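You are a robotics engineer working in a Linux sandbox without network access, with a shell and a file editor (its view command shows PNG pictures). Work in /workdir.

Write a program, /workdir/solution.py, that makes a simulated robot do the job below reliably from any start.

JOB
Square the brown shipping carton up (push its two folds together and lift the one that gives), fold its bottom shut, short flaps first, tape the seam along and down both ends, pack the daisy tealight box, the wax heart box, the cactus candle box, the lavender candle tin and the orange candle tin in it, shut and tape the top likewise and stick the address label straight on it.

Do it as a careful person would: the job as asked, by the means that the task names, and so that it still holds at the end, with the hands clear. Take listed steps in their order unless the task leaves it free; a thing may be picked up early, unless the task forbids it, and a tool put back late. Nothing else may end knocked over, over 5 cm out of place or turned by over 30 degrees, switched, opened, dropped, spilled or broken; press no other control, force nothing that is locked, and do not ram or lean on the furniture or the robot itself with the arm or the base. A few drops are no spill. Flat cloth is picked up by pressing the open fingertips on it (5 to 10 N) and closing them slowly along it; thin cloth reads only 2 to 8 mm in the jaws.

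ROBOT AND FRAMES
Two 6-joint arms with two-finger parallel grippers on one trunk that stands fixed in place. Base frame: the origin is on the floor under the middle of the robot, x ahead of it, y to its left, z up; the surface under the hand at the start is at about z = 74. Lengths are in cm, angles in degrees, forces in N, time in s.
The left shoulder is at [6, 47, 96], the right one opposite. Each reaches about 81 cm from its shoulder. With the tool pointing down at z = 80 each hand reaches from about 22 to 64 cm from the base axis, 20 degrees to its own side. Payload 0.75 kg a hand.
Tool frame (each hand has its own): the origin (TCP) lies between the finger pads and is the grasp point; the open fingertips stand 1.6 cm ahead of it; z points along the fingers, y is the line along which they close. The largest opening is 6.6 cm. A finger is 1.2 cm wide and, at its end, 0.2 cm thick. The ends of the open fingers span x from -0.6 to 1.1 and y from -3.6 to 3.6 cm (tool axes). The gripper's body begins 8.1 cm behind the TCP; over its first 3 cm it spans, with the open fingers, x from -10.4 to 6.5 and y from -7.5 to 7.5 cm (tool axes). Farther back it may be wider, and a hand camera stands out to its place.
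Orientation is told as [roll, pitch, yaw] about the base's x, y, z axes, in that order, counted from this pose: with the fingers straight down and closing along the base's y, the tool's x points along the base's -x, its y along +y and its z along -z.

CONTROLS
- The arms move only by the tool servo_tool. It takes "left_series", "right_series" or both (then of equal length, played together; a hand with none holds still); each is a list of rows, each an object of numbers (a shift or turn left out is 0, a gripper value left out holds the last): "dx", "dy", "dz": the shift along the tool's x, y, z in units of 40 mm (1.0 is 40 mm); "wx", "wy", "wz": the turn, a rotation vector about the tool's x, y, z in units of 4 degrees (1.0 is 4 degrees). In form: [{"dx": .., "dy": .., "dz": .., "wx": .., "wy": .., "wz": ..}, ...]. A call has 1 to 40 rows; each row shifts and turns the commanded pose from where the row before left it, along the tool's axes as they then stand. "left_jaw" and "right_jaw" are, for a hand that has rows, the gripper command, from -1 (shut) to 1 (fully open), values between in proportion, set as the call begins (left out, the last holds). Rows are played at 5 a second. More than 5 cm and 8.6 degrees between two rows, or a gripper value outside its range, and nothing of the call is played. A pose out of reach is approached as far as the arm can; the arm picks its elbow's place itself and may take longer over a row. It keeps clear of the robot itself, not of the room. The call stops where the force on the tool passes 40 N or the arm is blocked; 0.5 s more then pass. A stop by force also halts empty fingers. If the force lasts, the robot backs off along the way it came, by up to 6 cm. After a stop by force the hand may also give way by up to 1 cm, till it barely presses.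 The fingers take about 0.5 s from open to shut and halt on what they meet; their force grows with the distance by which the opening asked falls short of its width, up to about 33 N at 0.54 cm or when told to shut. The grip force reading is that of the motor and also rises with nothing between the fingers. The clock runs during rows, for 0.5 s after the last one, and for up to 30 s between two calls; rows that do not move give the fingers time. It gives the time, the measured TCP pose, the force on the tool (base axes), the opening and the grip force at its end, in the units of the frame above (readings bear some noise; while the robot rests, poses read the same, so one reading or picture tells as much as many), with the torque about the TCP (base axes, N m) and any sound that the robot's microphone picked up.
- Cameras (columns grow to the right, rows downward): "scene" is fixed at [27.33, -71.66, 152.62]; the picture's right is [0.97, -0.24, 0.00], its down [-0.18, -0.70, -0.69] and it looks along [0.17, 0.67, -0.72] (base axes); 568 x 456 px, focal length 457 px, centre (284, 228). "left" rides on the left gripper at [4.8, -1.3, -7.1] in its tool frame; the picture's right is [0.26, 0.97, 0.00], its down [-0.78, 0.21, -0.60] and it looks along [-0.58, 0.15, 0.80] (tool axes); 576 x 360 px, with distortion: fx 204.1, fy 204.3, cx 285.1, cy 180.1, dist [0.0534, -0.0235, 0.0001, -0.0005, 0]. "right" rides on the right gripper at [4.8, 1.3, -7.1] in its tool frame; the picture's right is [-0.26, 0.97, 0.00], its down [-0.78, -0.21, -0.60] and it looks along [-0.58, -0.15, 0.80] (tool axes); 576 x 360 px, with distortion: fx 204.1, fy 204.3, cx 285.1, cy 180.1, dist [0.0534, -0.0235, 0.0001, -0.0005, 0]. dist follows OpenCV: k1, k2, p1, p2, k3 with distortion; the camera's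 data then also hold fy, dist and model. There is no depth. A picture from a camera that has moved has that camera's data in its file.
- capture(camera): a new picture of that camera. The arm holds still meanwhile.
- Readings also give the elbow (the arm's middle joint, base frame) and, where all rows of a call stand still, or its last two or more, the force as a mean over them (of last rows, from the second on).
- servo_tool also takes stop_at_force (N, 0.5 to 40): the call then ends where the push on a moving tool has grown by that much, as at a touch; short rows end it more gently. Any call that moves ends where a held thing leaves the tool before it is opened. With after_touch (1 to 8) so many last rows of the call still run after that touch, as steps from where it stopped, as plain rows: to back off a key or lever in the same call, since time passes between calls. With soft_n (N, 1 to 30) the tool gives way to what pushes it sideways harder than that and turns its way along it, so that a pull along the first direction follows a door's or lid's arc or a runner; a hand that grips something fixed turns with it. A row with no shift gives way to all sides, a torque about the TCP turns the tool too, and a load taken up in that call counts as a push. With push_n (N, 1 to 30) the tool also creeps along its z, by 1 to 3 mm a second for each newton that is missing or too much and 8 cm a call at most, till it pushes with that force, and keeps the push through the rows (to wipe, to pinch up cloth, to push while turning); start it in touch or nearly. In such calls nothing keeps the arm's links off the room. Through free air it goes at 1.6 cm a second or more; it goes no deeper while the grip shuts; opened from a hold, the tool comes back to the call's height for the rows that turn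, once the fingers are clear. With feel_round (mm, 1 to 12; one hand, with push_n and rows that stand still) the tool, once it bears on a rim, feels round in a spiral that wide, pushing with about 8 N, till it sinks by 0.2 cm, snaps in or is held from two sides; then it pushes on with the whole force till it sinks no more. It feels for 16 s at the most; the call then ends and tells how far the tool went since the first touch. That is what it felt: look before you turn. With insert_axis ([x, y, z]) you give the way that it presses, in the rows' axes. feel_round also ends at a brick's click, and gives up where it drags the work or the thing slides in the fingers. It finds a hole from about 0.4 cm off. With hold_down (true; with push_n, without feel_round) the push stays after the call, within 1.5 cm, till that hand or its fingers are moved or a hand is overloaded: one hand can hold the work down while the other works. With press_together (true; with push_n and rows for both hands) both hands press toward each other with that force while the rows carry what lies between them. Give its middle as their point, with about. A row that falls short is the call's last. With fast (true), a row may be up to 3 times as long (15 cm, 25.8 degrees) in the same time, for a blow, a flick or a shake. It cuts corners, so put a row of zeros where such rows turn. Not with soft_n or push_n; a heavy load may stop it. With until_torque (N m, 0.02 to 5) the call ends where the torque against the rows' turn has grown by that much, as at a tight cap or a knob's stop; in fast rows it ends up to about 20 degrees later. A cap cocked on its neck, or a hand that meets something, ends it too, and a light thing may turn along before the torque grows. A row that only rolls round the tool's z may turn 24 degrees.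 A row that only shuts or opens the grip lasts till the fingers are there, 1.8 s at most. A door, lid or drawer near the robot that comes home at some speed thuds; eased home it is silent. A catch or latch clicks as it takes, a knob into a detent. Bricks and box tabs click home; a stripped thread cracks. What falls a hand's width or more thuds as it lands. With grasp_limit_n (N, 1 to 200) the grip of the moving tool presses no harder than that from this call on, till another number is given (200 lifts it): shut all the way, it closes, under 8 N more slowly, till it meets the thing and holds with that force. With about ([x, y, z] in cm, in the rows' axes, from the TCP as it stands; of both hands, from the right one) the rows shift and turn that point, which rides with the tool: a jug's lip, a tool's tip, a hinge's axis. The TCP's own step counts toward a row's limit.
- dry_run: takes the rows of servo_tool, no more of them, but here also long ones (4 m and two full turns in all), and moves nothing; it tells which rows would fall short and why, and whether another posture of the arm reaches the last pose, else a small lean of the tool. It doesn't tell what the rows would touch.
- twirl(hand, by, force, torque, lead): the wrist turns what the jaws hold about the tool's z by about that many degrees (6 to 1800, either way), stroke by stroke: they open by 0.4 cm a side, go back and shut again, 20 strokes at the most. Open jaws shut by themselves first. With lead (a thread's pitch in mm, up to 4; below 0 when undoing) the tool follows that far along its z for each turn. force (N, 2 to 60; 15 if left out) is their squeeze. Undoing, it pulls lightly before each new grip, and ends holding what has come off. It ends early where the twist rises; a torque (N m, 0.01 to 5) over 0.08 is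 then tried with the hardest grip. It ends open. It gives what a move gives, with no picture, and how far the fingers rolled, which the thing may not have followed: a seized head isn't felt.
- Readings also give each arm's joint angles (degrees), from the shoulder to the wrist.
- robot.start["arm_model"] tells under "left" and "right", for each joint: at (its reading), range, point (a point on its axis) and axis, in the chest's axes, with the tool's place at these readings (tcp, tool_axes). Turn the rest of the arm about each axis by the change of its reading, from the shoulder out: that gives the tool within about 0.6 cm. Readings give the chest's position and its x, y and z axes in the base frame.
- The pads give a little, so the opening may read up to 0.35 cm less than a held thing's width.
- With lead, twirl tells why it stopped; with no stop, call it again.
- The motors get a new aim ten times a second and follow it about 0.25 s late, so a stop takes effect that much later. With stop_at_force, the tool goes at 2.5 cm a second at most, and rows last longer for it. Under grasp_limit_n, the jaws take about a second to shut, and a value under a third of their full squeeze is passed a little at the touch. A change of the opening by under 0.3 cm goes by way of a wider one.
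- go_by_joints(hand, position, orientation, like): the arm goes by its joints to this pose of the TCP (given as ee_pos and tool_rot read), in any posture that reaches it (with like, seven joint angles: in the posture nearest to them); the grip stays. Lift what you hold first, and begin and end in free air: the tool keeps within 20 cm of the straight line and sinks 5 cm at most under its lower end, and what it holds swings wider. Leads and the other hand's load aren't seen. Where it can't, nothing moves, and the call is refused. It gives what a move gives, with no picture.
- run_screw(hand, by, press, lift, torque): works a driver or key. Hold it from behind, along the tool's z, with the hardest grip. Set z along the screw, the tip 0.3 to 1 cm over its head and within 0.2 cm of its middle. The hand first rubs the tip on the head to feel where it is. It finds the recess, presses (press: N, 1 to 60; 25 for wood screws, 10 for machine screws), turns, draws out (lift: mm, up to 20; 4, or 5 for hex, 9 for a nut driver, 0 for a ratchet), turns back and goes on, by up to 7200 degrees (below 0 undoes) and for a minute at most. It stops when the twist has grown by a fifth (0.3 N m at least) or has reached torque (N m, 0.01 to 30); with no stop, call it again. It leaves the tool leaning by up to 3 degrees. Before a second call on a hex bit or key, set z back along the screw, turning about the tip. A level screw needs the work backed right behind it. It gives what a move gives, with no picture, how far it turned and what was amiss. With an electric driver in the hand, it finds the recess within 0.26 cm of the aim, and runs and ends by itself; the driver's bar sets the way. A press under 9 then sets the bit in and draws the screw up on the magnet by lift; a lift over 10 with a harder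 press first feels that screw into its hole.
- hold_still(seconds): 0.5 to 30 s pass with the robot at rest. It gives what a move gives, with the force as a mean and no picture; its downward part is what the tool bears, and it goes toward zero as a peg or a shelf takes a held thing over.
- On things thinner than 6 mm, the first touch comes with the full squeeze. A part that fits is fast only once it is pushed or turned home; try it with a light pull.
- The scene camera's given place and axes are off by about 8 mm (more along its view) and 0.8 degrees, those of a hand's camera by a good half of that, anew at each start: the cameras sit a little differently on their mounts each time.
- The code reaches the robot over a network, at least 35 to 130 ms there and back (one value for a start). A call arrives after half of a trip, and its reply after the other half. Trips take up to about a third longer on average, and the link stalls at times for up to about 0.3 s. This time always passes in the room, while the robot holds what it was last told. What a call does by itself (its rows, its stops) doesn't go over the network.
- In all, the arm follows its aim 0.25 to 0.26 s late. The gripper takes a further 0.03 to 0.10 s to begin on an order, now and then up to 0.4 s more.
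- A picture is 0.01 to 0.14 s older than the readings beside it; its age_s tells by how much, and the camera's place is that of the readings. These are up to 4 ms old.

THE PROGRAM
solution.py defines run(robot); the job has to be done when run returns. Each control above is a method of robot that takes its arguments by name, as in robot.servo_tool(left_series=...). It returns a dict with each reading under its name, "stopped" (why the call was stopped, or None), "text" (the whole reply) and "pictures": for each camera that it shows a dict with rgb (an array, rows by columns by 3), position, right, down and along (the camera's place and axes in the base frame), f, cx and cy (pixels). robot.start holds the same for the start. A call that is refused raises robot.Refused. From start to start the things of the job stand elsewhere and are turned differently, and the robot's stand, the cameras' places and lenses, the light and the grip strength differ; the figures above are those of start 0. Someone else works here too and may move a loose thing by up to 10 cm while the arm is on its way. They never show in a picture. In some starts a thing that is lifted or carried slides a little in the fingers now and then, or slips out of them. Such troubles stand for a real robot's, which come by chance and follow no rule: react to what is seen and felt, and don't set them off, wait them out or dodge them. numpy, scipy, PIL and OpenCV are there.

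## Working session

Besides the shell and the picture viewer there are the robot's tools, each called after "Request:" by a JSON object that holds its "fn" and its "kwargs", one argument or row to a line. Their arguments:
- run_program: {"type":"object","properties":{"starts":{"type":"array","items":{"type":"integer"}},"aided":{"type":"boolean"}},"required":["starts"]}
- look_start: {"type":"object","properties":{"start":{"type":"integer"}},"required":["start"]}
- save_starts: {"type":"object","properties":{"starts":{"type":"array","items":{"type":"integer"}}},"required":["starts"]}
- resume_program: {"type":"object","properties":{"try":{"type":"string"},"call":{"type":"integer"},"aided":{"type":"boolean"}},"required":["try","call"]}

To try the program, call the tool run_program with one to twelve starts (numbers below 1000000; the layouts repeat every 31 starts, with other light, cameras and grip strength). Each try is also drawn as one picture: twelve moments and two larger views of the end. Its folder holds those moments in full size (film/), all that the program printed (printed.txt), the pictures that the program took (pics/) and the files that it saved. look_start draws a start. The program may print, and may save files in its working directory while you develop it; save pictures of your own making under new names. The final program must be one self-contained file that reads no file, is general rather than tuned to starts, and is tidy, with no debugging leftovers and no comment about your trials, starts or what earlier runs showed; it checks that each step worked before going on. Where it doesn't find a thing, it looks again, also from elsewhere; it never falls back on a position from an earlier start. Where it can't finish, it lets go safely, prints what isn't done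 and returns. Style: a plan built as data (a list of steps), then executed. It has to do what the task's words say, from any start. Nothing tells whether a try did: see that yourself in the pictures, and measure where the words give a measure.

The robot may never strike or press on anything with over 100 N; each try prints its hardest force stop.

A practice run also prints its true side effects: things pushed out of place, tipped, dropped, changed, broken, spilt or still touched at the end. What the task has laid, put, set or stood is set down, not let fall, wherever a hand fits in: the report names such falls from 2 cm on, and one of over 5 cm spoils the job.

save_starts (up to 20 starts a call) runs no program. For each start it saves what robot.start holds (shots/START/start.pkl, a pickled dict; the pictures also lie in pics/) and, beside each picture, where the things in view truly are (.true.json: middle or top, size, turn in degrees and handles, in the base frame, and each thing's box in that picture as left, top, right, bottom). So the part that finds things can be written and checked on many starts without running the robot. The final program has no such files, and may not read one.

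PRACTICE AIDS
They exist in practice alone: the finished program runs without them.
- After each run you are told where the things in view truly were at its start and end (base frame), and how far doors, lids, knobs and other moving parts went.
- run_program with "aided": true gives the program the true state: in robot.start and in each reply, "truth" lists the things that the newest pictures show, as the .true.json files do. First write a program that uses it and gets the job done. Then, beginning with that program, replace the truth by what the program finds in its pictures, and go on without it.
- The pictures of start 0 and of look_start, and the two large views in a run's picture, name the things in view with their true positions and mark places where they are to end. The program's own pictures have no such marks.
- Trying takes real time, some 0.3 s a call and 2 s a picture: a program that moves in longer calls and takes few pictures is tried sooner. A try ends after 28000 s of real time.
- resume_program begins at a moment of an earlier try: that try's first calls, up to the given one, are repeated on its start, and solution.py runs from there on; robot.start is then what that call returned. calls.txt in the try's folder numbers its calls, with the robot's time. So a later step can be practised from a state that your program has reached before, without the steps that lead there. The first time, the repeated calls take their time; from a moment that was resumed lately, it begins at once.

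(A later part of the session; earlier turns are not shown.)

```bash
cd /workdir && ls -la . dev tmp runs
```

```text
.:
total 48
drwxr-xr-x  8 agent agent 4096 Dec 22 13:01 .
drwxr-xr-x 22 root  root  4096 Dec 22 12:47 ..
drwxr-xr-x  2 agent agent 4096 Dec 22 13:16 dev
drwxr-xr-x  2 agent agent 4096 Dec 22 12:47 pics
drwxr-xr-x 11 agent agent 4096 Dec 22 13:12 runs
drwxr-xr-x 33 agent agent 4096 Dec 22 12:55 shots
-rw-r--r--  1 agent agent 9795 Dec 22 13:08 solution.py
drwxr-xr-x  3 agent agent 4096 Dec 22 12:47 start0
drwxr-xr-x  2 agent agent 4096 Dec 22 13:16 tmp

dev:
total 56
drwxr-xr-x 2 agent agent 4096 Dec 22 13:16 .
drwxr-xr-x 8 agent agent 4096 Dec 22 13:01 ..
-rw-r--r-- 1 agent agent 3839 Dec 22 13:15 cal1.py
-rw-r--r-- 1 agent agent 2080 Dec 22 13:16 cal2.py
-rw-r--r-- 1 agent agent 2406 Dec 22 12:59 camu.py
-rw-r--r-- 1 agent agent 8359 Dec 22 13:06 core.py
-rw-r--r-- 1 agent agent 1236 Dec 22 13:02 e1.py
-rw-r--r-- 1 agent agent 1545 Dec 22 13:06 e2.py
-rw-r--r-- 1 agent agent 1436 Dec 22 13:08 e3.py
-rwxr-xr-x 1 agent agent   68 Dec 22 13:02 last
-rw-r--r-- 1 agent agent 3646 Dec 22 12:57 lib0.py
-rwxr-xr-x 1 agent agent  719 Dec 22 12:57 mont.py

runs:
total 44
drwxr-xr-x 11 agent agent 4096 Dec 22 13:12 .
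drwxr-xr-x  8 agent agent 4096 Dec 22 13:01 ..
drwxr-xr-x  3 agent agent 4096 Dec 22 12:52 002_start1
drwxr-xr-x  4 agent agent 4096 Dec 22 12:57 004_start23
drwxr-xr-x  4 agent agent 4096 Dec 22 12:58 005_start23
drwxr-xr-x  4 agent agent 4096 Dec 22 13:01 006_start11
drwxr-xr-x  4 agent agent 4096 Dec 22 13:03 007_start11
drwxr-xr-x  4 agent agent 4096 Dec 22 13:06 008_start11
drwxr-xr-x  4 agent agent 4096 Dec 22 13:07 009_start11
drwxr-xr-x  4 agent agent 4096 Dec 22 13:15 011_start11
drwxr-xr-x  4 agent agent 4096 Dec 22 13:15 011_start25

tmp:
total 3840
drwxr-xr-x 2 agent agent    4096 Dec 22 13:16 .
drwxr-xr-x 8 agent agent    4096 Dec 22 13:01 ..
-rw-r--r-- 1 agent agent 2033892 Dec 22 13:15 a.png
-rw-r--r-- 1 agent agent  354303 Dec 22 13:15 b.png
-rw-r--r-- 1 agent agent 1509483 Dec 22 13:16 cal.pkl
-rw-r--r-- 1 agent agent     548 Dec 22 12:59 t1.py
-rw-r--r-- 1 agent agent     895 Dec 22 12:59 t2.py
-rw-r--r-- 1 agent agent     438 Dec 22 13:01 t3.py
-rw-r--r-- 1 agent agent     218 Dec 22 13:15 t4.py
-rw-r--r-- 1 agent agent    1402 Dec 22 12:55 tab.py
```

```bash
cd /workdir && cat dev/core.py && cat dev/e1.py && cat dev/e2.py
```

```text
import numpy as np, time, json
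from scipy.spatial.transform import Rotation as Rot
np.set_printoptions(precision=2, suppress=True, linewidth=200)
R0 = np.diag([-1., 1., -1.]); HANDS=('left','right'); UP=np.array([0,0,1.])
def V(*a): return np.array(a, float)
def unit(a): a=np.asarray(a,float); return a/np.linalg.norm(a)
def rpy(r, p, y): return Rot.from_euler('xyz', [r, p, y], degrees=True).as_matrix() @ R0
def to_rpy(R): return Rot.from_matrix(R @ R0).as_euler('xyz', degrees=True)
def rot(axis, deg): return Rot.from_rotvec(unit(axis) * np.radians(deg)).as_matrix()
def rvec(R): return np.degrees(Rot.from_matrix(R).as_rotvec())
def sind(a): return np.sin(np.radians(a))
def cosd(a): return np.cos(np.radians(a))
def frame(z, y):
    z=unit(z); y=unit(y-z*(z@y)); return np.c_[np.cross(y,z),y,z]
def tip(p,R,off=(0,0,1.6)): return (np.asarray(p,float)-R@V(*off),R)
SH={'left':V(6,47,96),'right':V(6,-47,96)}; SG={'left':-1,'right':1}
L1,L2,L3,KINK=30.59,30.0,20.0,11.3
def fk(h,q):
    """q: six angles as read"""
    s=SG[h]; Ra=rot(UP,s*q[0]); Y=V(0,1,0)
    e=SH[h]+Ra@rot(Y,q[1]+KINK)@V(0,0,L1); Rf=Ra@rot(Y,q[1]+q[2]); w=e+Rf@V(0,0,L2)
    R=Rf@rot(UP,s*q[3])@rot(Y,q[4])@rot(UP,s*q[5]); return w+R@V(0,0,L3),R
def ik(h,p,R,flip=False):
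    s=SG[h]; w=p-R[:,2]*L3-SH[h]; d=np.linalg.norm(w); a=np.degrees(np.arctan2(w[1],w[0]))
    b=np.degrees(np.arccos(np.clip((d*d-L1*L1-L2*L2)/(2*L1*L2),-1,1)))
    q2=np.degrees(np.arctan2(np.hypot(w[0],w[1]),w[2])-np.arctan2(L2*sind(b),L1+L2*cosd(b)))-KINK; q3=b+KINK
    M=(rot(UP,a)@rot((0,1,0),q2+q3)).T@R
    q5=np.degrees(np.arccos(np.clip(M[2,2],-1,1))); f=-1 if flip else 1
    q4=np.degrees(np.arctan2(f*M[1,2],f*M[0,2])); q6=np.degrees(np.arctan2(f*M[2,1],-f*M[2,0]))
    return V(s*a,q2,q3,s*q4,f*q5,s*q6),d
def blend(A,B,t):
    return A[0]+(B[0]-A[0])*t, A[1]@Rot.from_rotvec(Rot.from_matrix(A[1].T@B[1]).as_rotvec()*t).as_matrix()
def log(*a):
    with open('log.txt','a') as f: print(*a,file=f)
class Bot:
    def __init__(s, robot, n0=0, cmds=None):
        s.r = robot; s.last = robot.start; s.n = n0; s.T={}; s.hist={}
        s.cmd = {h: s.pose(h) for h in HANDS}
        if cmds:
            import pickle; s.cmd,s.T=pickle.load(open(cmds+'/cmds.pkl','rb'))[n0]
        s.took(robot.start,0)
    def took(s,r,k=1):
        import pickle
        s.last={**s.last,**r}; s.n+=k
        for t in r.get('truth') or []: s.T[t['name'].replace('brown shipping ','').replace('carton ','')]=dict(t,n=s.n)
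        s.hist[s.n]=(dict(s.cmd),dict(s.T)); pickle.dump(s.hist,open('cmds.pkl','wb'))
        with open('rec.pkl','ab') as f: pickle.dump((s.n,dict(s.cmd),{k:v for k,v in r.items() if k!='pictures'}),f)
        return r
    def pose(s, h): return V(*s.last[h + '_ee_pos']), rpy(*s.last[h + '_tool_rot'])
    def q(s,h): return np.delete(V(*s.last[h+'_joint angles']),2)
    def show(s, tag='', hs=HANDS):
        for h in hs:
            p, R = s.pose(h); c, Rc = s.cmd[h]
            log(f"#{s.n} {tag} {h[0]} t={s.last['clock']} tip={p+R[:,2]*1.6} err={p-c} aerr={rvec(R@Rc.T).round(1)} F={s.last[h+'_force']} M={s.last[h+'_moment']} w={s.last[h+'_grip_width']} q={s.q(h).round().astype(int)}")
    def rows(s, h, poses):
        p, R = s.cmd[h]; out = []
        for q, Q in poses:
            d = R.T @ (q - p) / 4; w = rvec(R.T @ Q) / 4
            out.append(dict(zip(('dx', 'dy', 'dz', 'wx', 'wy', 'wz'), map(float, np.r_[d, w])))); p, R = q, Q
        return out
    def play(s, left=None, right=None, **kw):
        n = len(left or right)
        for h, P in (('left', left), ('right', right)):
            if P:
                d=max(ik(h,*x)[1] for x in P)
                if d>59: log('REACH',h,d)
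        for i in range(0, n, 40):
            a = {}
            for h, P in (('left', left), ('right', right)):
                if P: a[h + '_series'] = s.rows(h, P[i:i + 40]); s.cmd[h] = P[i:i + 40][-1]
            s.took(s.r.servo_tool(**a, **kw))
            extra=[l for l in s.last['text'].split('\n') if not l.startswith(('left_','right_','clock','chest','left joints','right joints','truth','stops so far'))]
            if extra: log('  TEXT',s.n,[e[:400] for e in extra])
            if s.last['stopped']:
                log('STOP', s.last['stopped'])
                for h, P in (('left', left), ('right', right)):
                    if P: s.cmd[h] = s.pose(h)
                break
        return s.last
    def path(s, left=None, right=None, v=3., w=7., hold=0, **kw):
        W={h:[s.cmd[h]]+list(t) for h,t in (('left', left), ('right', right)) if t is not None}
        P={h:[] for h in W}
        for i in range(len(next(iter(W.values())))-1):
            n=1
            for h,x in W.items():
                n=max(n,int(np.ceil(np.linalg.norm(x[i+1][0]-x[i][0])/v)),int(np.ceil(np.linalg.norm(rvec(x[i][1].T@x[i+1][1]))/w)))
            for h,x in W.items(): P[h]+=[blend(x[i],x[i+1],k/n) for k in range(1,n+1)]
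        for h in P: P[h]+=[P[h][-1]]*hold
        return s.play(**P,**kw)
    def move(s,left=None,right=None,**kw): return s.path(left and [left],right and [right],**kw)
    def shift(s,left=None,right=None,**kw):
        return s.move(**{h:(s.cmd[h][0]+V(*d),s.cmd[h][1]) for h,d in(('left',left),('right',right)) if d is not None},**kw)
    def jaw(s,left=None,right=None,hold=2,**kw):
        a={}
        for h,w in(('left',left),('right',right)):
            if w is not None: a[h]=s.cmd[h]; a[h+'_jaw']=float(np.clip(w/3.3-1,-1,1))
        return s.move(**a,hold=hold,**kw)
    def cap(s, c):
        import cv2
        s.took(s.r.capture(camera=c)); p=s.last['pictures'][c]
        cv2.imwrite(f'c{s.n:03d}_{c[0]}.png',p['rgb'][...,::-1]); json.dump({k:(v.tolist() if hasattr(v,'tolist') else v) for k,v in p.items() if k!='rgb'},open(f'c{s.n:03d}_{c[0]}.json','w'))
        return p
    def carton(s,tag=''):
        T={k:t for k,t in s.T.items() if t['n']==s.n}; o=f'#{s.n} {tag} t={s.last["clock"]}'
        for k in('carton','red tape gun'):
            if k in T: t=T[k]; o+=f" {k[-6:]} {t['centre']} yaw {t['yaw']} tilt {t['tilt']} {t.get('handles','')}"
        for k in('left wall','right wall','back wall'):
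            if k in T: o+=f" | {k[0]}W {T[k]['centre']} {T[k]['now']}"
        o+=' |'
        for e in('bottom','top'):
            for k in('left','right','front','back'):
                if f'{k} {e} flap' in T: o+=f" {k[0]}{e[0].upper()} {T[f'{k} {e} flap']['now']:.0f}"
        log(o)

    def gun(s,tag=''):
        t=s.T['red tape gun']; p,R=s.pose('right'); c=V(*t['centre']); h=V(*t['handles'][0])
        log(f"#{s.n} {tag} gun(n={t['n']}) c={c} h={h} yaw={t['yaw']} tilt={t['tilt']} z={t['foot_top_z']} inhand h={R.T@(h-p)} c={R.T@(c-p)} fw={s.last['right_finger_force']}")
    def jpath(s,h,goals,dq=7.):
        q0=ik(h,*s.cmd[h])[0]; out=[]
        for g in goals:
            q1,d=ik(h,*g)
            if d>60 or abs(q1[3])>170 or abs(q1[5])>170 or q1[4]>124 or q1[4]<10: log('BAD goal',h,q1,d)
            n=int(np.ceil(np.abs(q1-q0).max()/1.))+1
            out+=[fk(h,q0+(q1-q0)*k/n) for k in range(1,n+1)]; q0=q1
        return out
    def go(s,left=None,right=None,v=3.5,w=7.5,**kw):
        P={}
        for h,g in(('left',left),('right',right)):
            if g is None: continue
            fine=s.jpath(h,g if isinstance(g,list) else [g]); cur=s.cmd[h]; o=[]
            for a,nx in zip(fine,fine[1:]):
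                if np.linalg.norm(nx[0]-cur[0])>v or np.linalg.norm(rvec(cur[1].T@nx[1]))>w: o.append(a); cur=a
            P[h]=o+[fine[-1]]
        n=max(map(len,P.values()))
        return s.play(**{h:x+[x[-1]]*(n-len(x)) for h,x in P.items()},**kw)
    def gunpose(s):
        from scipy.optimize import least_squares
        t=s.T['red tape gun']; c=V(*t['centre']); h=V(*t['handles'][0]); R=s.pose('right')[1]
        X=unit(c-h-R[:,1]*((c-h)@R[:,1])); G0=np.c_[X,np.cross(R[:,1],X),R[:,1]]
        f=lambda x:Rot.from_rotvec(x).as_matrix()@G0
        x=least_squares(lambda x:np.r_[(f(x)@V(9.33,0,1.78)-(c-h))/.05,(np.degrees(np.arccos(-f(x)[2,1]))-t['tilt'])/.4,x*5],np.zeros(3)).x
        return h,f(x)
    def roller(s,tag=''):
        h,G=s.gunpose(); p,R=s.pose('right'); r=h+G@ROL
        log(f"#{s.n} {tag} roller {r} axis {G[:,1]} X {G[:,0]} inhand {R.T@(r-p)} h {R.T@(h-p)} F={s.last['right_force']} M={s.last['right_moment']} w={s.last['right_grip_width']}")
ROL=V(23.55,0,-3.35)
def run(robot):
    b=Bot(robot); t=b.T['carton']; u=-V(cosd(t['yaw']),sind(t['yaw']),0); v=np.cross(u,UP); c=V(*t['centre'][:2],74)
    A=c+12*u; C=c-29*u
    RL=lambda a: frame(-UP*cosd(a)-u*sind(a), v)
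    RR=lambda a: frame(-UP*cosd(a)+u*sind(a), -v)
    b.move(left=tip(A+2*u+12*UP,RL(15)),right=tip(C-1.5*u+12*UP,RR(0)),left_jaw=.6,right_jaw=.6); b.show()
    b.shift((0,0,-10),(0,0,-10),v=2); b.show()
    for k in range(4):
        b.shift((0,0,-.7),(0,0,-.7),v=.5)
    b.cap('scene'); b.cap('left'); b.cap('right'); b.carton()
    for k in range(4):
        b.shift(-u*.6,u*.6,v=.5); b.show('push'); b.carton()
    b.cap('scene'); b.carton()
    def at(a):
        s=17*(1-cosd(a)); f=a/90
        return tip(A-u*(.4+.6*s)+UP*(-.4+3*f**3),RL(15+38*f)), tip(C+u*(.4+.4*s+1*f*cosd(a))+UP*(17-2*f)*sind(a),RR(40*f**.7))
    for a0 in range(0,100,10):
        P=[at(a) for a in np.linspace(a0,a0+10,6)[1:]]
        b.play([p[0] for p in P],[p[1] for p in P]); b.show(str(a0+10)); 
        if a0%30==0: b.cap('scene')
        b.carton()
    b.cap('left'); b.cap('right')
    b.shift(u*0,-u*6+UP*3,v=1); b.cap('scene'); b.carton()
    b.shift(u*0,UP*6); b.carton()
    b.took(robot.hold_still(seconds=5)); b.cap('scene'); b.carton()
def run(robot):
    b=Bot(robot); t=b.T['carton']; u=-V(cosd(t['yaw']),sind(t['yaw']),0); v=np.cross(u,UP); c=V(*t['centre'][:2],74)
    b.move(right=(V(40,-55,98),rpy(0,0,0)),left=(V(30,25,100),rpy(0,0,-60))); b.cap('right'); g=b.T['red tape gun']
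    X=V(cosd(g['yaw']),sind(g['yaw']),0); G=np.c_[X,-UP,np.cross(X,-UP)]; H=V(*g['handles'][0])
    beta=20; Rg=frame(V(sind(beta),cosd(beta),0),V(0,0,1)); pg=V(3.5,0.,0)
    p,R=H+G@pg,G@Rg
    b.go(right=(p+8*UP,R)); b.move(right=(p-.4*UP,R),v=2)
    b.jaw(right=0); b.roller('grip')
    for k in range(4):
        b.shift(right=UP*5+X*1.,v=1); b.roller('lift')
    def grasp():
        h,G=b.gunpose(); p,R=b.pose('right'); return G.T@(p-h),G.T@R
    pg,Rg=grasp()
    def at(r,th):
        X=-u*cosd(th)-UP*sind(th); G=np.c_[X,v,np.cross(X,v)]; return r+G@(pg-ROL),G@Rg
    r0=c-u*20+UP*2.5; TH=80
    b.go(right=at(r0+UP*8,TH),v=2,w=5); b.show('up',['right']); b.cap('scene'); b.roller(); pg,Rg=grasp(); log(r0)
    RL=lambda a: frame(-UP*cosd(a)-u*sind(a), v)
    b.go(left=tip(c+8*u+UP*8,RL(30))); b.move(left=tip(c+8*u-UP*.2,RL(30)),v=2)
    b.move(right=at(r0+UP*2,TH),v=2); b.roller('dn')
    for z in (1,0,-.5,-1):
        b.move(right=at(r0+UP*z,TH),v=.5); b.roller('dn')
    b.show()
    for s in (1,2,3,4,6,8,12):
        b.move(right=at(r0+UP*z+u*s,TH),v=.5); b.roller(f'roll {s}')
    b.cap('scene'); b.cap('left'); b.carton(); b.show()
    for s in (2,4,6):
        b.move(right=at(r0+UP*(z+s)+u*(12+s/2),TH),v=.5); b.roller('rise')
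    b.cap('scene'); b.cap('left'); b.carton()
```

View /workdir/start0/pics/000_scene.png

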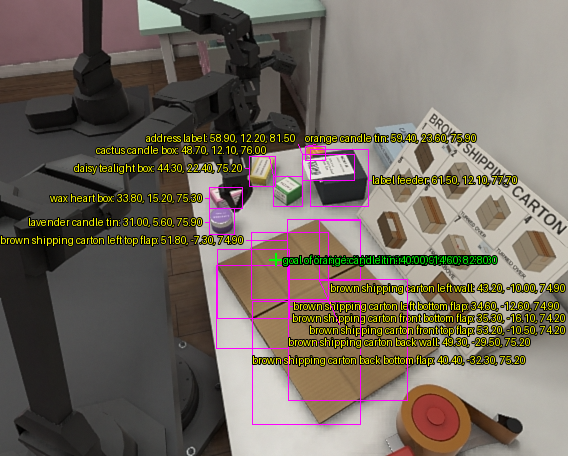

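```bash
cd /workdir && ls shots/11 shots/11/pics && python3 -c "
import json
for t in json.load(open('shots/11/pics/000_scene.true.json')): print(t)
" 2>&1 | cut -c1-420; python3 tmp/tab.py | cut -c1-220
```

```text
shots/11:
pics
start.pkl

shots/11/pics:
000_left.json
000_left.png
000_left.true.json
000_right.json
000_right.png
000_right.true.json
000_scene.json
000_scene.png
000_scene.true.json
time_s
things
['address label', 'brown shipping carton', 'brown shipping carton back bottom flap', 'brown shipping carton back top flap', 'brown shipping carton back wall', 'brown shipping carton front bottom flap', 'brown shipping ca
address label 31 {'centre': [58.9, 12.2, 81.5], 'size': [7.6, 11.4, 0.0], 'yaw': -92.0, 'tilt': 0, 'foot_top_z': [81.4, 81.6]} {(7.6, 11.4, 0.0)}
brown shipping carton 26 {'centre': [44.3, -13.3, 74.2], 'size': [24.0, 10.1, 0.4], 'yaw': -73.0, 'tilt': 0, 'foot_top_z': [74.0, 74.3]} {(24.0, 10.1, 0.4)}
brown shipping carton inside 31 {'top': [40.0, -14.6, 82.8], 'size': [22.8, 15.8], 'yaw': -73.0} {(22.8, 15.8)}
cactus candle box 31 {'centre': [48.7, 12.1, 76.0], 'size': [5.2, 5.2, 4.0], 'yaw': 119.0, 'tilt': 0, 'foot_top_z': [74.0, 78.0]} {(5.2, 5.2, 4.0)}
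daisy tealight box 31 {'centre': [44.3, 22.4, 75.2], 'size': [9.0, 4.6, 2.4], 'yaw': -118.0, 'tilt': 0, 'foot_top_z': [74.0, 76.4]} {(9.0, 4.6, 2.4)}
label feeder 15 {'centre': [61.5, 12.1, 77.7], 'size': [12.0, 11.8, 7.5], 'yaw': -92.0, 'tilt': 0, 'foot_top_z': [74.0, 81.5]} {(12.0, 11.8, 7.5)}
lavender candle tin 31 {'centre': [31.0, 5.6, 75.9], 'size': [5.4, 5.4, 3.8], 'yaw': 174.0, 'tilt': 0, 'foot_top_z': [74.0, 77.8]} {(5.4, 5.4, 3.8)}
orange candle tin 31 {'centre': [59.4, 23.6, 75.9], 'size': [5.4, 5.4, 3.8], 'yaw': -81.0, 'tilt': 0, 'foot_top_z': [74.0, 77.8]} {(5.4, 5.4, 3.8)}
red tape gun 1 {'centre': [43.0, -54.8, 76.9], 'size': [30.7, 12.5, 5.8], 'yaw': -12.0, 'tilt': 0, 'foot_top_z': [74.0, 79.8], 'handles': [[33.5, -54.6, 76.9]]} {(30.7, 12.5, 5.8)}
wax heart box 31 {'centre': [33.8, 15.2, 75.3], 'size': [7.5, 5.0, 2.6], 'yaw': 15.0, 'tilt': 0, 'foot_top_z': [74.0, 76.6]} {(7.5, 5.0, 2.6)}
 0 [27, -72, 153] | brown sh [44.3, -13.3, 74.2] -73.0 | address  [58.9, 12.2, 81.5] -92.0 2.0
 1 [-4, 28, 162] | brown sh [44.2, -13.5, 74.2] -72.0 | address  [54.3, 11.8, 81.5] -83.0 2.0
 2 [25, -86, 143] | brown sh [37.9, -17.0, 74.2] -66.0 | address  [59.6, 8.3, 81.5] -102.0 2.0
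 3 [30, -56, 159] | brown sh [49.8, -2.7, 74.2] -79.0 | address  [64.4, 18.6, 81.5] -105.0 2.0
 4 [33, -70, 155] | brown sh [41.4, -9.0, 74.2] -90.0 | address  [57.6, 14.6, 81.5] -102.0 2.0
 5 [44, -85, 143] | brown sh [49.1, -11.4, 74.2] -95.0 | address  [62.6, 7.5, 81.5] -72.0 2.0
 6 [3, 40, 156] | brown sh [40.8, -13.6, 74.2] -86.0 | address  [57.7, 12.3, 81.5] -94.0 2.0
 7 [28, -82, 139] | brown sh [45.7, -11.8, 74.2] -80.0 | address  [59.7, 13.0, 81.5] -77.0 2.0
 8 [-12, 42, 151] | brown sh [38.1, -11.1, 74.2] -91.0 | address  [58.8, 10.8, 81.5] -98.0 2.0
 9 [25, -107, 178] | address  [56.6, 1.5, 81.5] -91.0 2.0
10 [3, 41, 161] | brown sh [49.8, -3.5, 74.2] -90.0 | address  [60.8, 18.0, 81.5] -90.0 2.0
11 [-18, 39, 141] | brown sh [41.7, -11.5, 74.2] -84.0 | address  [57.1, 12.1, 81.5] -80.0 2.0
12 [14, -62, 159] | brown sh [44.7, -9.6, 74.2] -105.0 | address  [57.3, 11.5, 81.5] -84.0 2.0
13 [7, 73, 179] | brown sh [49.4, -13.3, 74.2] -97.0 | address  [55.6, 11.6, 81.5] -120.0 2.0
14 [17, -76, 145] | address  [60.8, 8.0, 81.5] -90.0 2.0
15 [16, -73, 137] | brown sh [44.8, -8.5, 74.2] -90.0 | address  [55.8, 13.0, 81.5] -90.0 2.0
16 [12, -72, 145] | brown sh [43.1, -10.6, 74.2] -102.0 | address  [59.6, 12.0, 81.5] -98.0 2.0
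17 [15, -100, 175] | brown sh [50.0, -16.7, 74.2] -97.0 | address  [59.9, 7.6, 81.5] -90.0 2.0
18 [12, 96, 161] | brown sh [39.7, -12.4, 74.2] -82.0 | address  [53.0, 10.6, 81.5] -80.0 2.0
19 [20, -67, 144] | address  [61.6, 16.9, 81.5] -94.0 2.0
20 [18, -85, 151] | brown sh [37.3, -20.1, 74.2] -65.0 | address  [60.1, 4.8, 81.5] -126.0 2.0
21 [30, -70, 163] | address  [55.8, 3.0, 81.5] -90.0 2.0
22 [0, 39, 166] | brown sh [42.4, -0.6, 74.2] -91.0 | address  [57.5, 16.8, 81.5] -94.0 2.0
23 [23, 65, 134] | brown sh [33.6, -16.0, 74.2] -75.0 | red tape [43.0, -54.8, 76.9] -12.0 | address  [49.1, 7.5, 81.5] -90.0 2.0
24 [35, -73, 145] | brown sh [44.4, -6.3, 74.2] -89.0 | address  [60.8, 16.5, 81.5] -77.0 2.0
25 [18, -69, 150] | brown sh [39.3, -13.8, 74.2] -90.0 | address  [57.0, 12.8, 81.5] -96.0 2.0
26 [30, -68, 157] | address  [61.9, 5.8, 81.5] -101.0 2.0
27 [15, -76, 148] | brown sh [39.0, -11.0, 74.2] -71.0 | address  [51.4, 13.1, 81.5] -97.0 2.0
28 [28, -67, 159] | brown sh [48.3, -14.1, 74.2] -92.0 | address  [55.8, 8.0, 81.5] -90.0 2.0
29 [42, -79, 154] | brown sh [43.7, -13.8, 74.2] -73.0 | address  [62.9, 6.9, 81.5] -96.0 2.0
30 [-1, 64, 176] | brown sh [49.8, -13.5, 74.2] -90.0 | address  [60.8, 8.0, 81.5] -90.0 2.0

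25 [39.3, -13.8, 74.2] {'name': 'brown shipping carton back bottom flap', 'centre': [29.9, -30.7, 75.2], 'handles': [[26.4, -34.6, 75.2]], 'axis': [0.0, -1.0, 0.0], 'pivot': [34.2, -30.8, 75.2], 'now': 0.0, 'shut_open': 
30 [49.8, -13.5, 74.2] {'name': 'brown shipping carton back top flap', 'centre': [59.2, -30.5, 75.2], 'handles': [[62.7, -30.5, 75.2]], 'axis': [0.0, 1.0, 0.0], 'pivot': [54.9, -30.5, 75.2], 'now': 0.0, 'shut_open': [90.
25 [39.3, -13.8, 74.2] {'name': 'brown shipping carton back wall', 'centre': [39.3, -30.8, 75.2], 'axis': [-1.0, 0.0, 0.0], 'pivot': [39.3, -42.8, 75.0], 'now': 178.0, 'shut_open': [90.0, 0.0]}
25 [39.3, -13.8, 74.2] {'name': 'brown shipping carton front bottom flap', 'centre': [29.9, -13.8, 74.2], 'handles': [[26.5, -9.9, 74.2]], 'axis': [0.0, 1.0, 0.0], 'pivot': [34.2, -13.8, 74.2], 'now': 0.0, 'shut_open': [
25 [39.3, -13.8, 74.2] {'name': 'brown shipping carton front top flap', 'centre': [48.7, -13.8, 74.2], 'handles': [[52.2, -13.8, 74.2]], 'axis': [0.0, -1.0, 0.0], 'pivot': [44.4, -13.8, 74.2], 'now': 0.0, 'shut_open': [9
25 [39.3, -13.8, 74.2] {'name': 'brown shipping carton left bottom flap', 'centre': [30.3, -10.2, 74.9], 'handles': [[26.8, -13.0, 75.0]], 'axis': [0.0, -1.0, 0.03], 'pivot': [34.6, -10.3, 74.9], 'now': 0.0, 'shut_open':
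25 [39.3, -13.8, 74.2] {'name': 'brown shipping carton left top flap', 'centre': [48.3, -10.3, 74.9], 'handles': [[51.8, -10.3, 74.9]], 'axis': [0.0, 1.0, -0.03], 'pivot': [44.0, -10.3, 74.9], 'now': 0.0, 'shut_open': [9
25 [39.3, -13.8, 74.2] {'name': 'brown shipping carton left wall', 'centre': [39.3, -10.3, 74.9], 'axis': [-1.0, 0.0, 0.0], 'pivot': [39.3, -18.8, 75.0], 'now': 2.0, 'shut_open': [90.0, 0.0]}
4 [41.4, -9.0, 74.2] {'name': 'brown shipping carton right bottom flap', 'centre': [32.4, -29.5, 74.5], 'handles': [[28.9, -26.8, 74.4]], 'axis': [0.0, 1.0, -0.03], 'pivot': [36.7, -29.5, 74.5], 'now': -0.0, 'shut_open':
4 [41.4, -9.0, 74.2] {'name': 'brown shipping carton right wall', 'centre': [41.3, -29.6, 74.5], 'axis': [-1.0, 0.0, 0.0], 'pivot': [41.4, -21.0, 74.3], 'now': 2.0, 'shut_open': [90.0, 0.0]}
0 [[44.3, 22.4], [33.8, 15.2], [48.7, 12.1], [31.0, 5.6], [59.4, 23.6]] [40.0, -14.6] -73.0
1 [[40.7, 21.4], [30.5, 24.0], [30.5, 8.8], [41.4, 10.2], [53.1, 23.6]] [40.0, -14.9] -72.0
2 [[39.5, 12.3], [29.9, 15.2], [29.3, 6.4], [47.9, 6.3], [47.6, 17.8]] [33.9, -18.8] -66.0
3 [[49.2, 28.1], [37.0, 28.3], [40.9, 14.6], [52.3, 18.1], [63.7, 30.6]] [45.4, -3.5] -79.0
4 [[45.7, 24.0], [33.9, 23.8], [36.0, 11.4], [45.3, 10.8], [62.4, 26.6]] [36.9, -9.0] -90.0
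5 [[51.1, 17.7], [39.2, 19.6], [40.7, 11.1], [32.8, -4.4], [68.5, 21.3]] [44.7, -11.0] -95.0
6 [[46.2, 21.8], [34.6, 19.2], [34.1, 8.0], [48.3, 7.9], [56.1, 24.3]] [36.3, -13.9] -86.0
7 [[44.6, 24.4], [60.4, 26.7], [34.3, 10.5], [46.0, 8.7], [32.1, 21.5]] [41.3, -12.6] -80.0
8 [[43.0, 19.6], [33.2, 24.3], [37.4, 7.5], [45.5, 7.5], [58.2, 24.0]] [33.6, -11.1] -91.0
9 [[39.7, 15.6], [30.1, 13.8], [31.2, 2.4], [45.0, 0.9], [56.1, 13.6]] [37.5, -24.8] -74.0
10 [[45.3, 27.0], [37.3, 30.6], [32.7, 14.9], [47.9, 13.5], [59.6, 30.8]] [45.3, -3.5] -90.0
11 [[42.2, 21.9], [33.7, 25.1], [31.8, 11.5], [46.2, 9.4], [59.5, 24.9]] [37.3, -11.9] -84.0
12 [[43.0, 14.9], [32.3, 22.8], [32.9, 12.4], [59.4, 24.7], [49.1, 26.1]] [40.4, -8.4] -105.0
13 [[48.8, 23.9], [30.3, 23.1], [40.4, 5.3], [41.5, 14.6], [61.2, 24.4]] [45.0, -12.7] -97.0
14 [[45.5, 15.8], [35.3, 12.9], [36.2, 2.5], [46.1, 6.7], [55.8, 20.7]] [45.3, -13.5] -90.0
15 [[40.3, 22.0], [60.1, 25.5], [29.1, 11.9], [46.3, 12.2], [48.9, 26.7]] [40.3, -8.5] -90.0
16 [[43.9, 22.5], [33.4, 26.7], [30.9, 10.1], [41.1, 10.5], [56.0, 25.2]] [38.8, -9.7] -102.0
17 [[43.4, 16.8], [33.4, 17.0], [39.7, 3.8], [49.4, 2.4], [59.5, 19.1]] [45.6, -16.2] -97.0
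18 [[39.8, 20.1], [28.7, 15.2], [30.0, 6.1], [43.9, 6.1], [54.2, 25.0]] [35.3, -13.1] -82.0
19 [[43.9, 28.3], [34.9, 22.8], [38.5, 12.0], [50.1, 14.0], [52.2, 28.8]] [40.1, -8.6] -85.0
20 [[39.7, 14.1], [29.7, 13.4], [31.8, 1.3], [45.3, 2.0], [48.6, 14.5]] [33.2, -22.0] -65.0
21 [[40.4, 10.0], [30.9, 9.6], [32.2, -2.2], [47.1, -1.5], [51.3, 14.8]] [46.7, -18.0] -96.0
22 [[42.6, 29.7], [32.7, 27.5], [35.4, 17.6], [44.1, 18.1], [60.9, 29.1]] [37.9, -0.5] -91.0
23 [[36.7, 13.6], [29.1, 18.8], [30.8, 4.1], [39.9, 4.4], [51.8, 20.1]] [29.3, -17.1] -75.0
24 [[50.2, 30.9], [37.9, 27.1], [34.7, 13.4], [43.2, 12.8], [72.4, 30.1]] [39.9, -6.3] -89.0
25 [[44.6, 23.4], [36.4, 25.7], [32.4, 14.3], [43.3, 10.6], [57.3, 26.3]] [34.8, -13.8] -90.0
26 [[47.9, 16.5], [41.2, 17.6], [34.3, 6.5], [48.4, 5.9], [65.4, 18.9]] [41.3, -13.2] -100.0
27 [[39.6, 19.9], [64.1, 24.5], [31.3, 8.8], [40.7, 8.5], [31.2, 24.5]] [34.8, -12.5] -71.0
28 [[40.3, 17.0], [31.8, 16.5], [32.3, 5.5], [45.0, 4.8], [50.7, 22.6]] [43.8, -14.0] -92.0
29 [[51.2, 17.9], [36.0, 11.6], [45.5, 9.3], [53.4, 9.1], [64.3, 19.6]] [39.4, -15.2] -73.0
30 [[46.3, 20.4], [36.8, 16.5], [34.3, 7.5], [46.3, 5.5], [63.4, 19.4]] [45.3, -13.5] -90.0
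```

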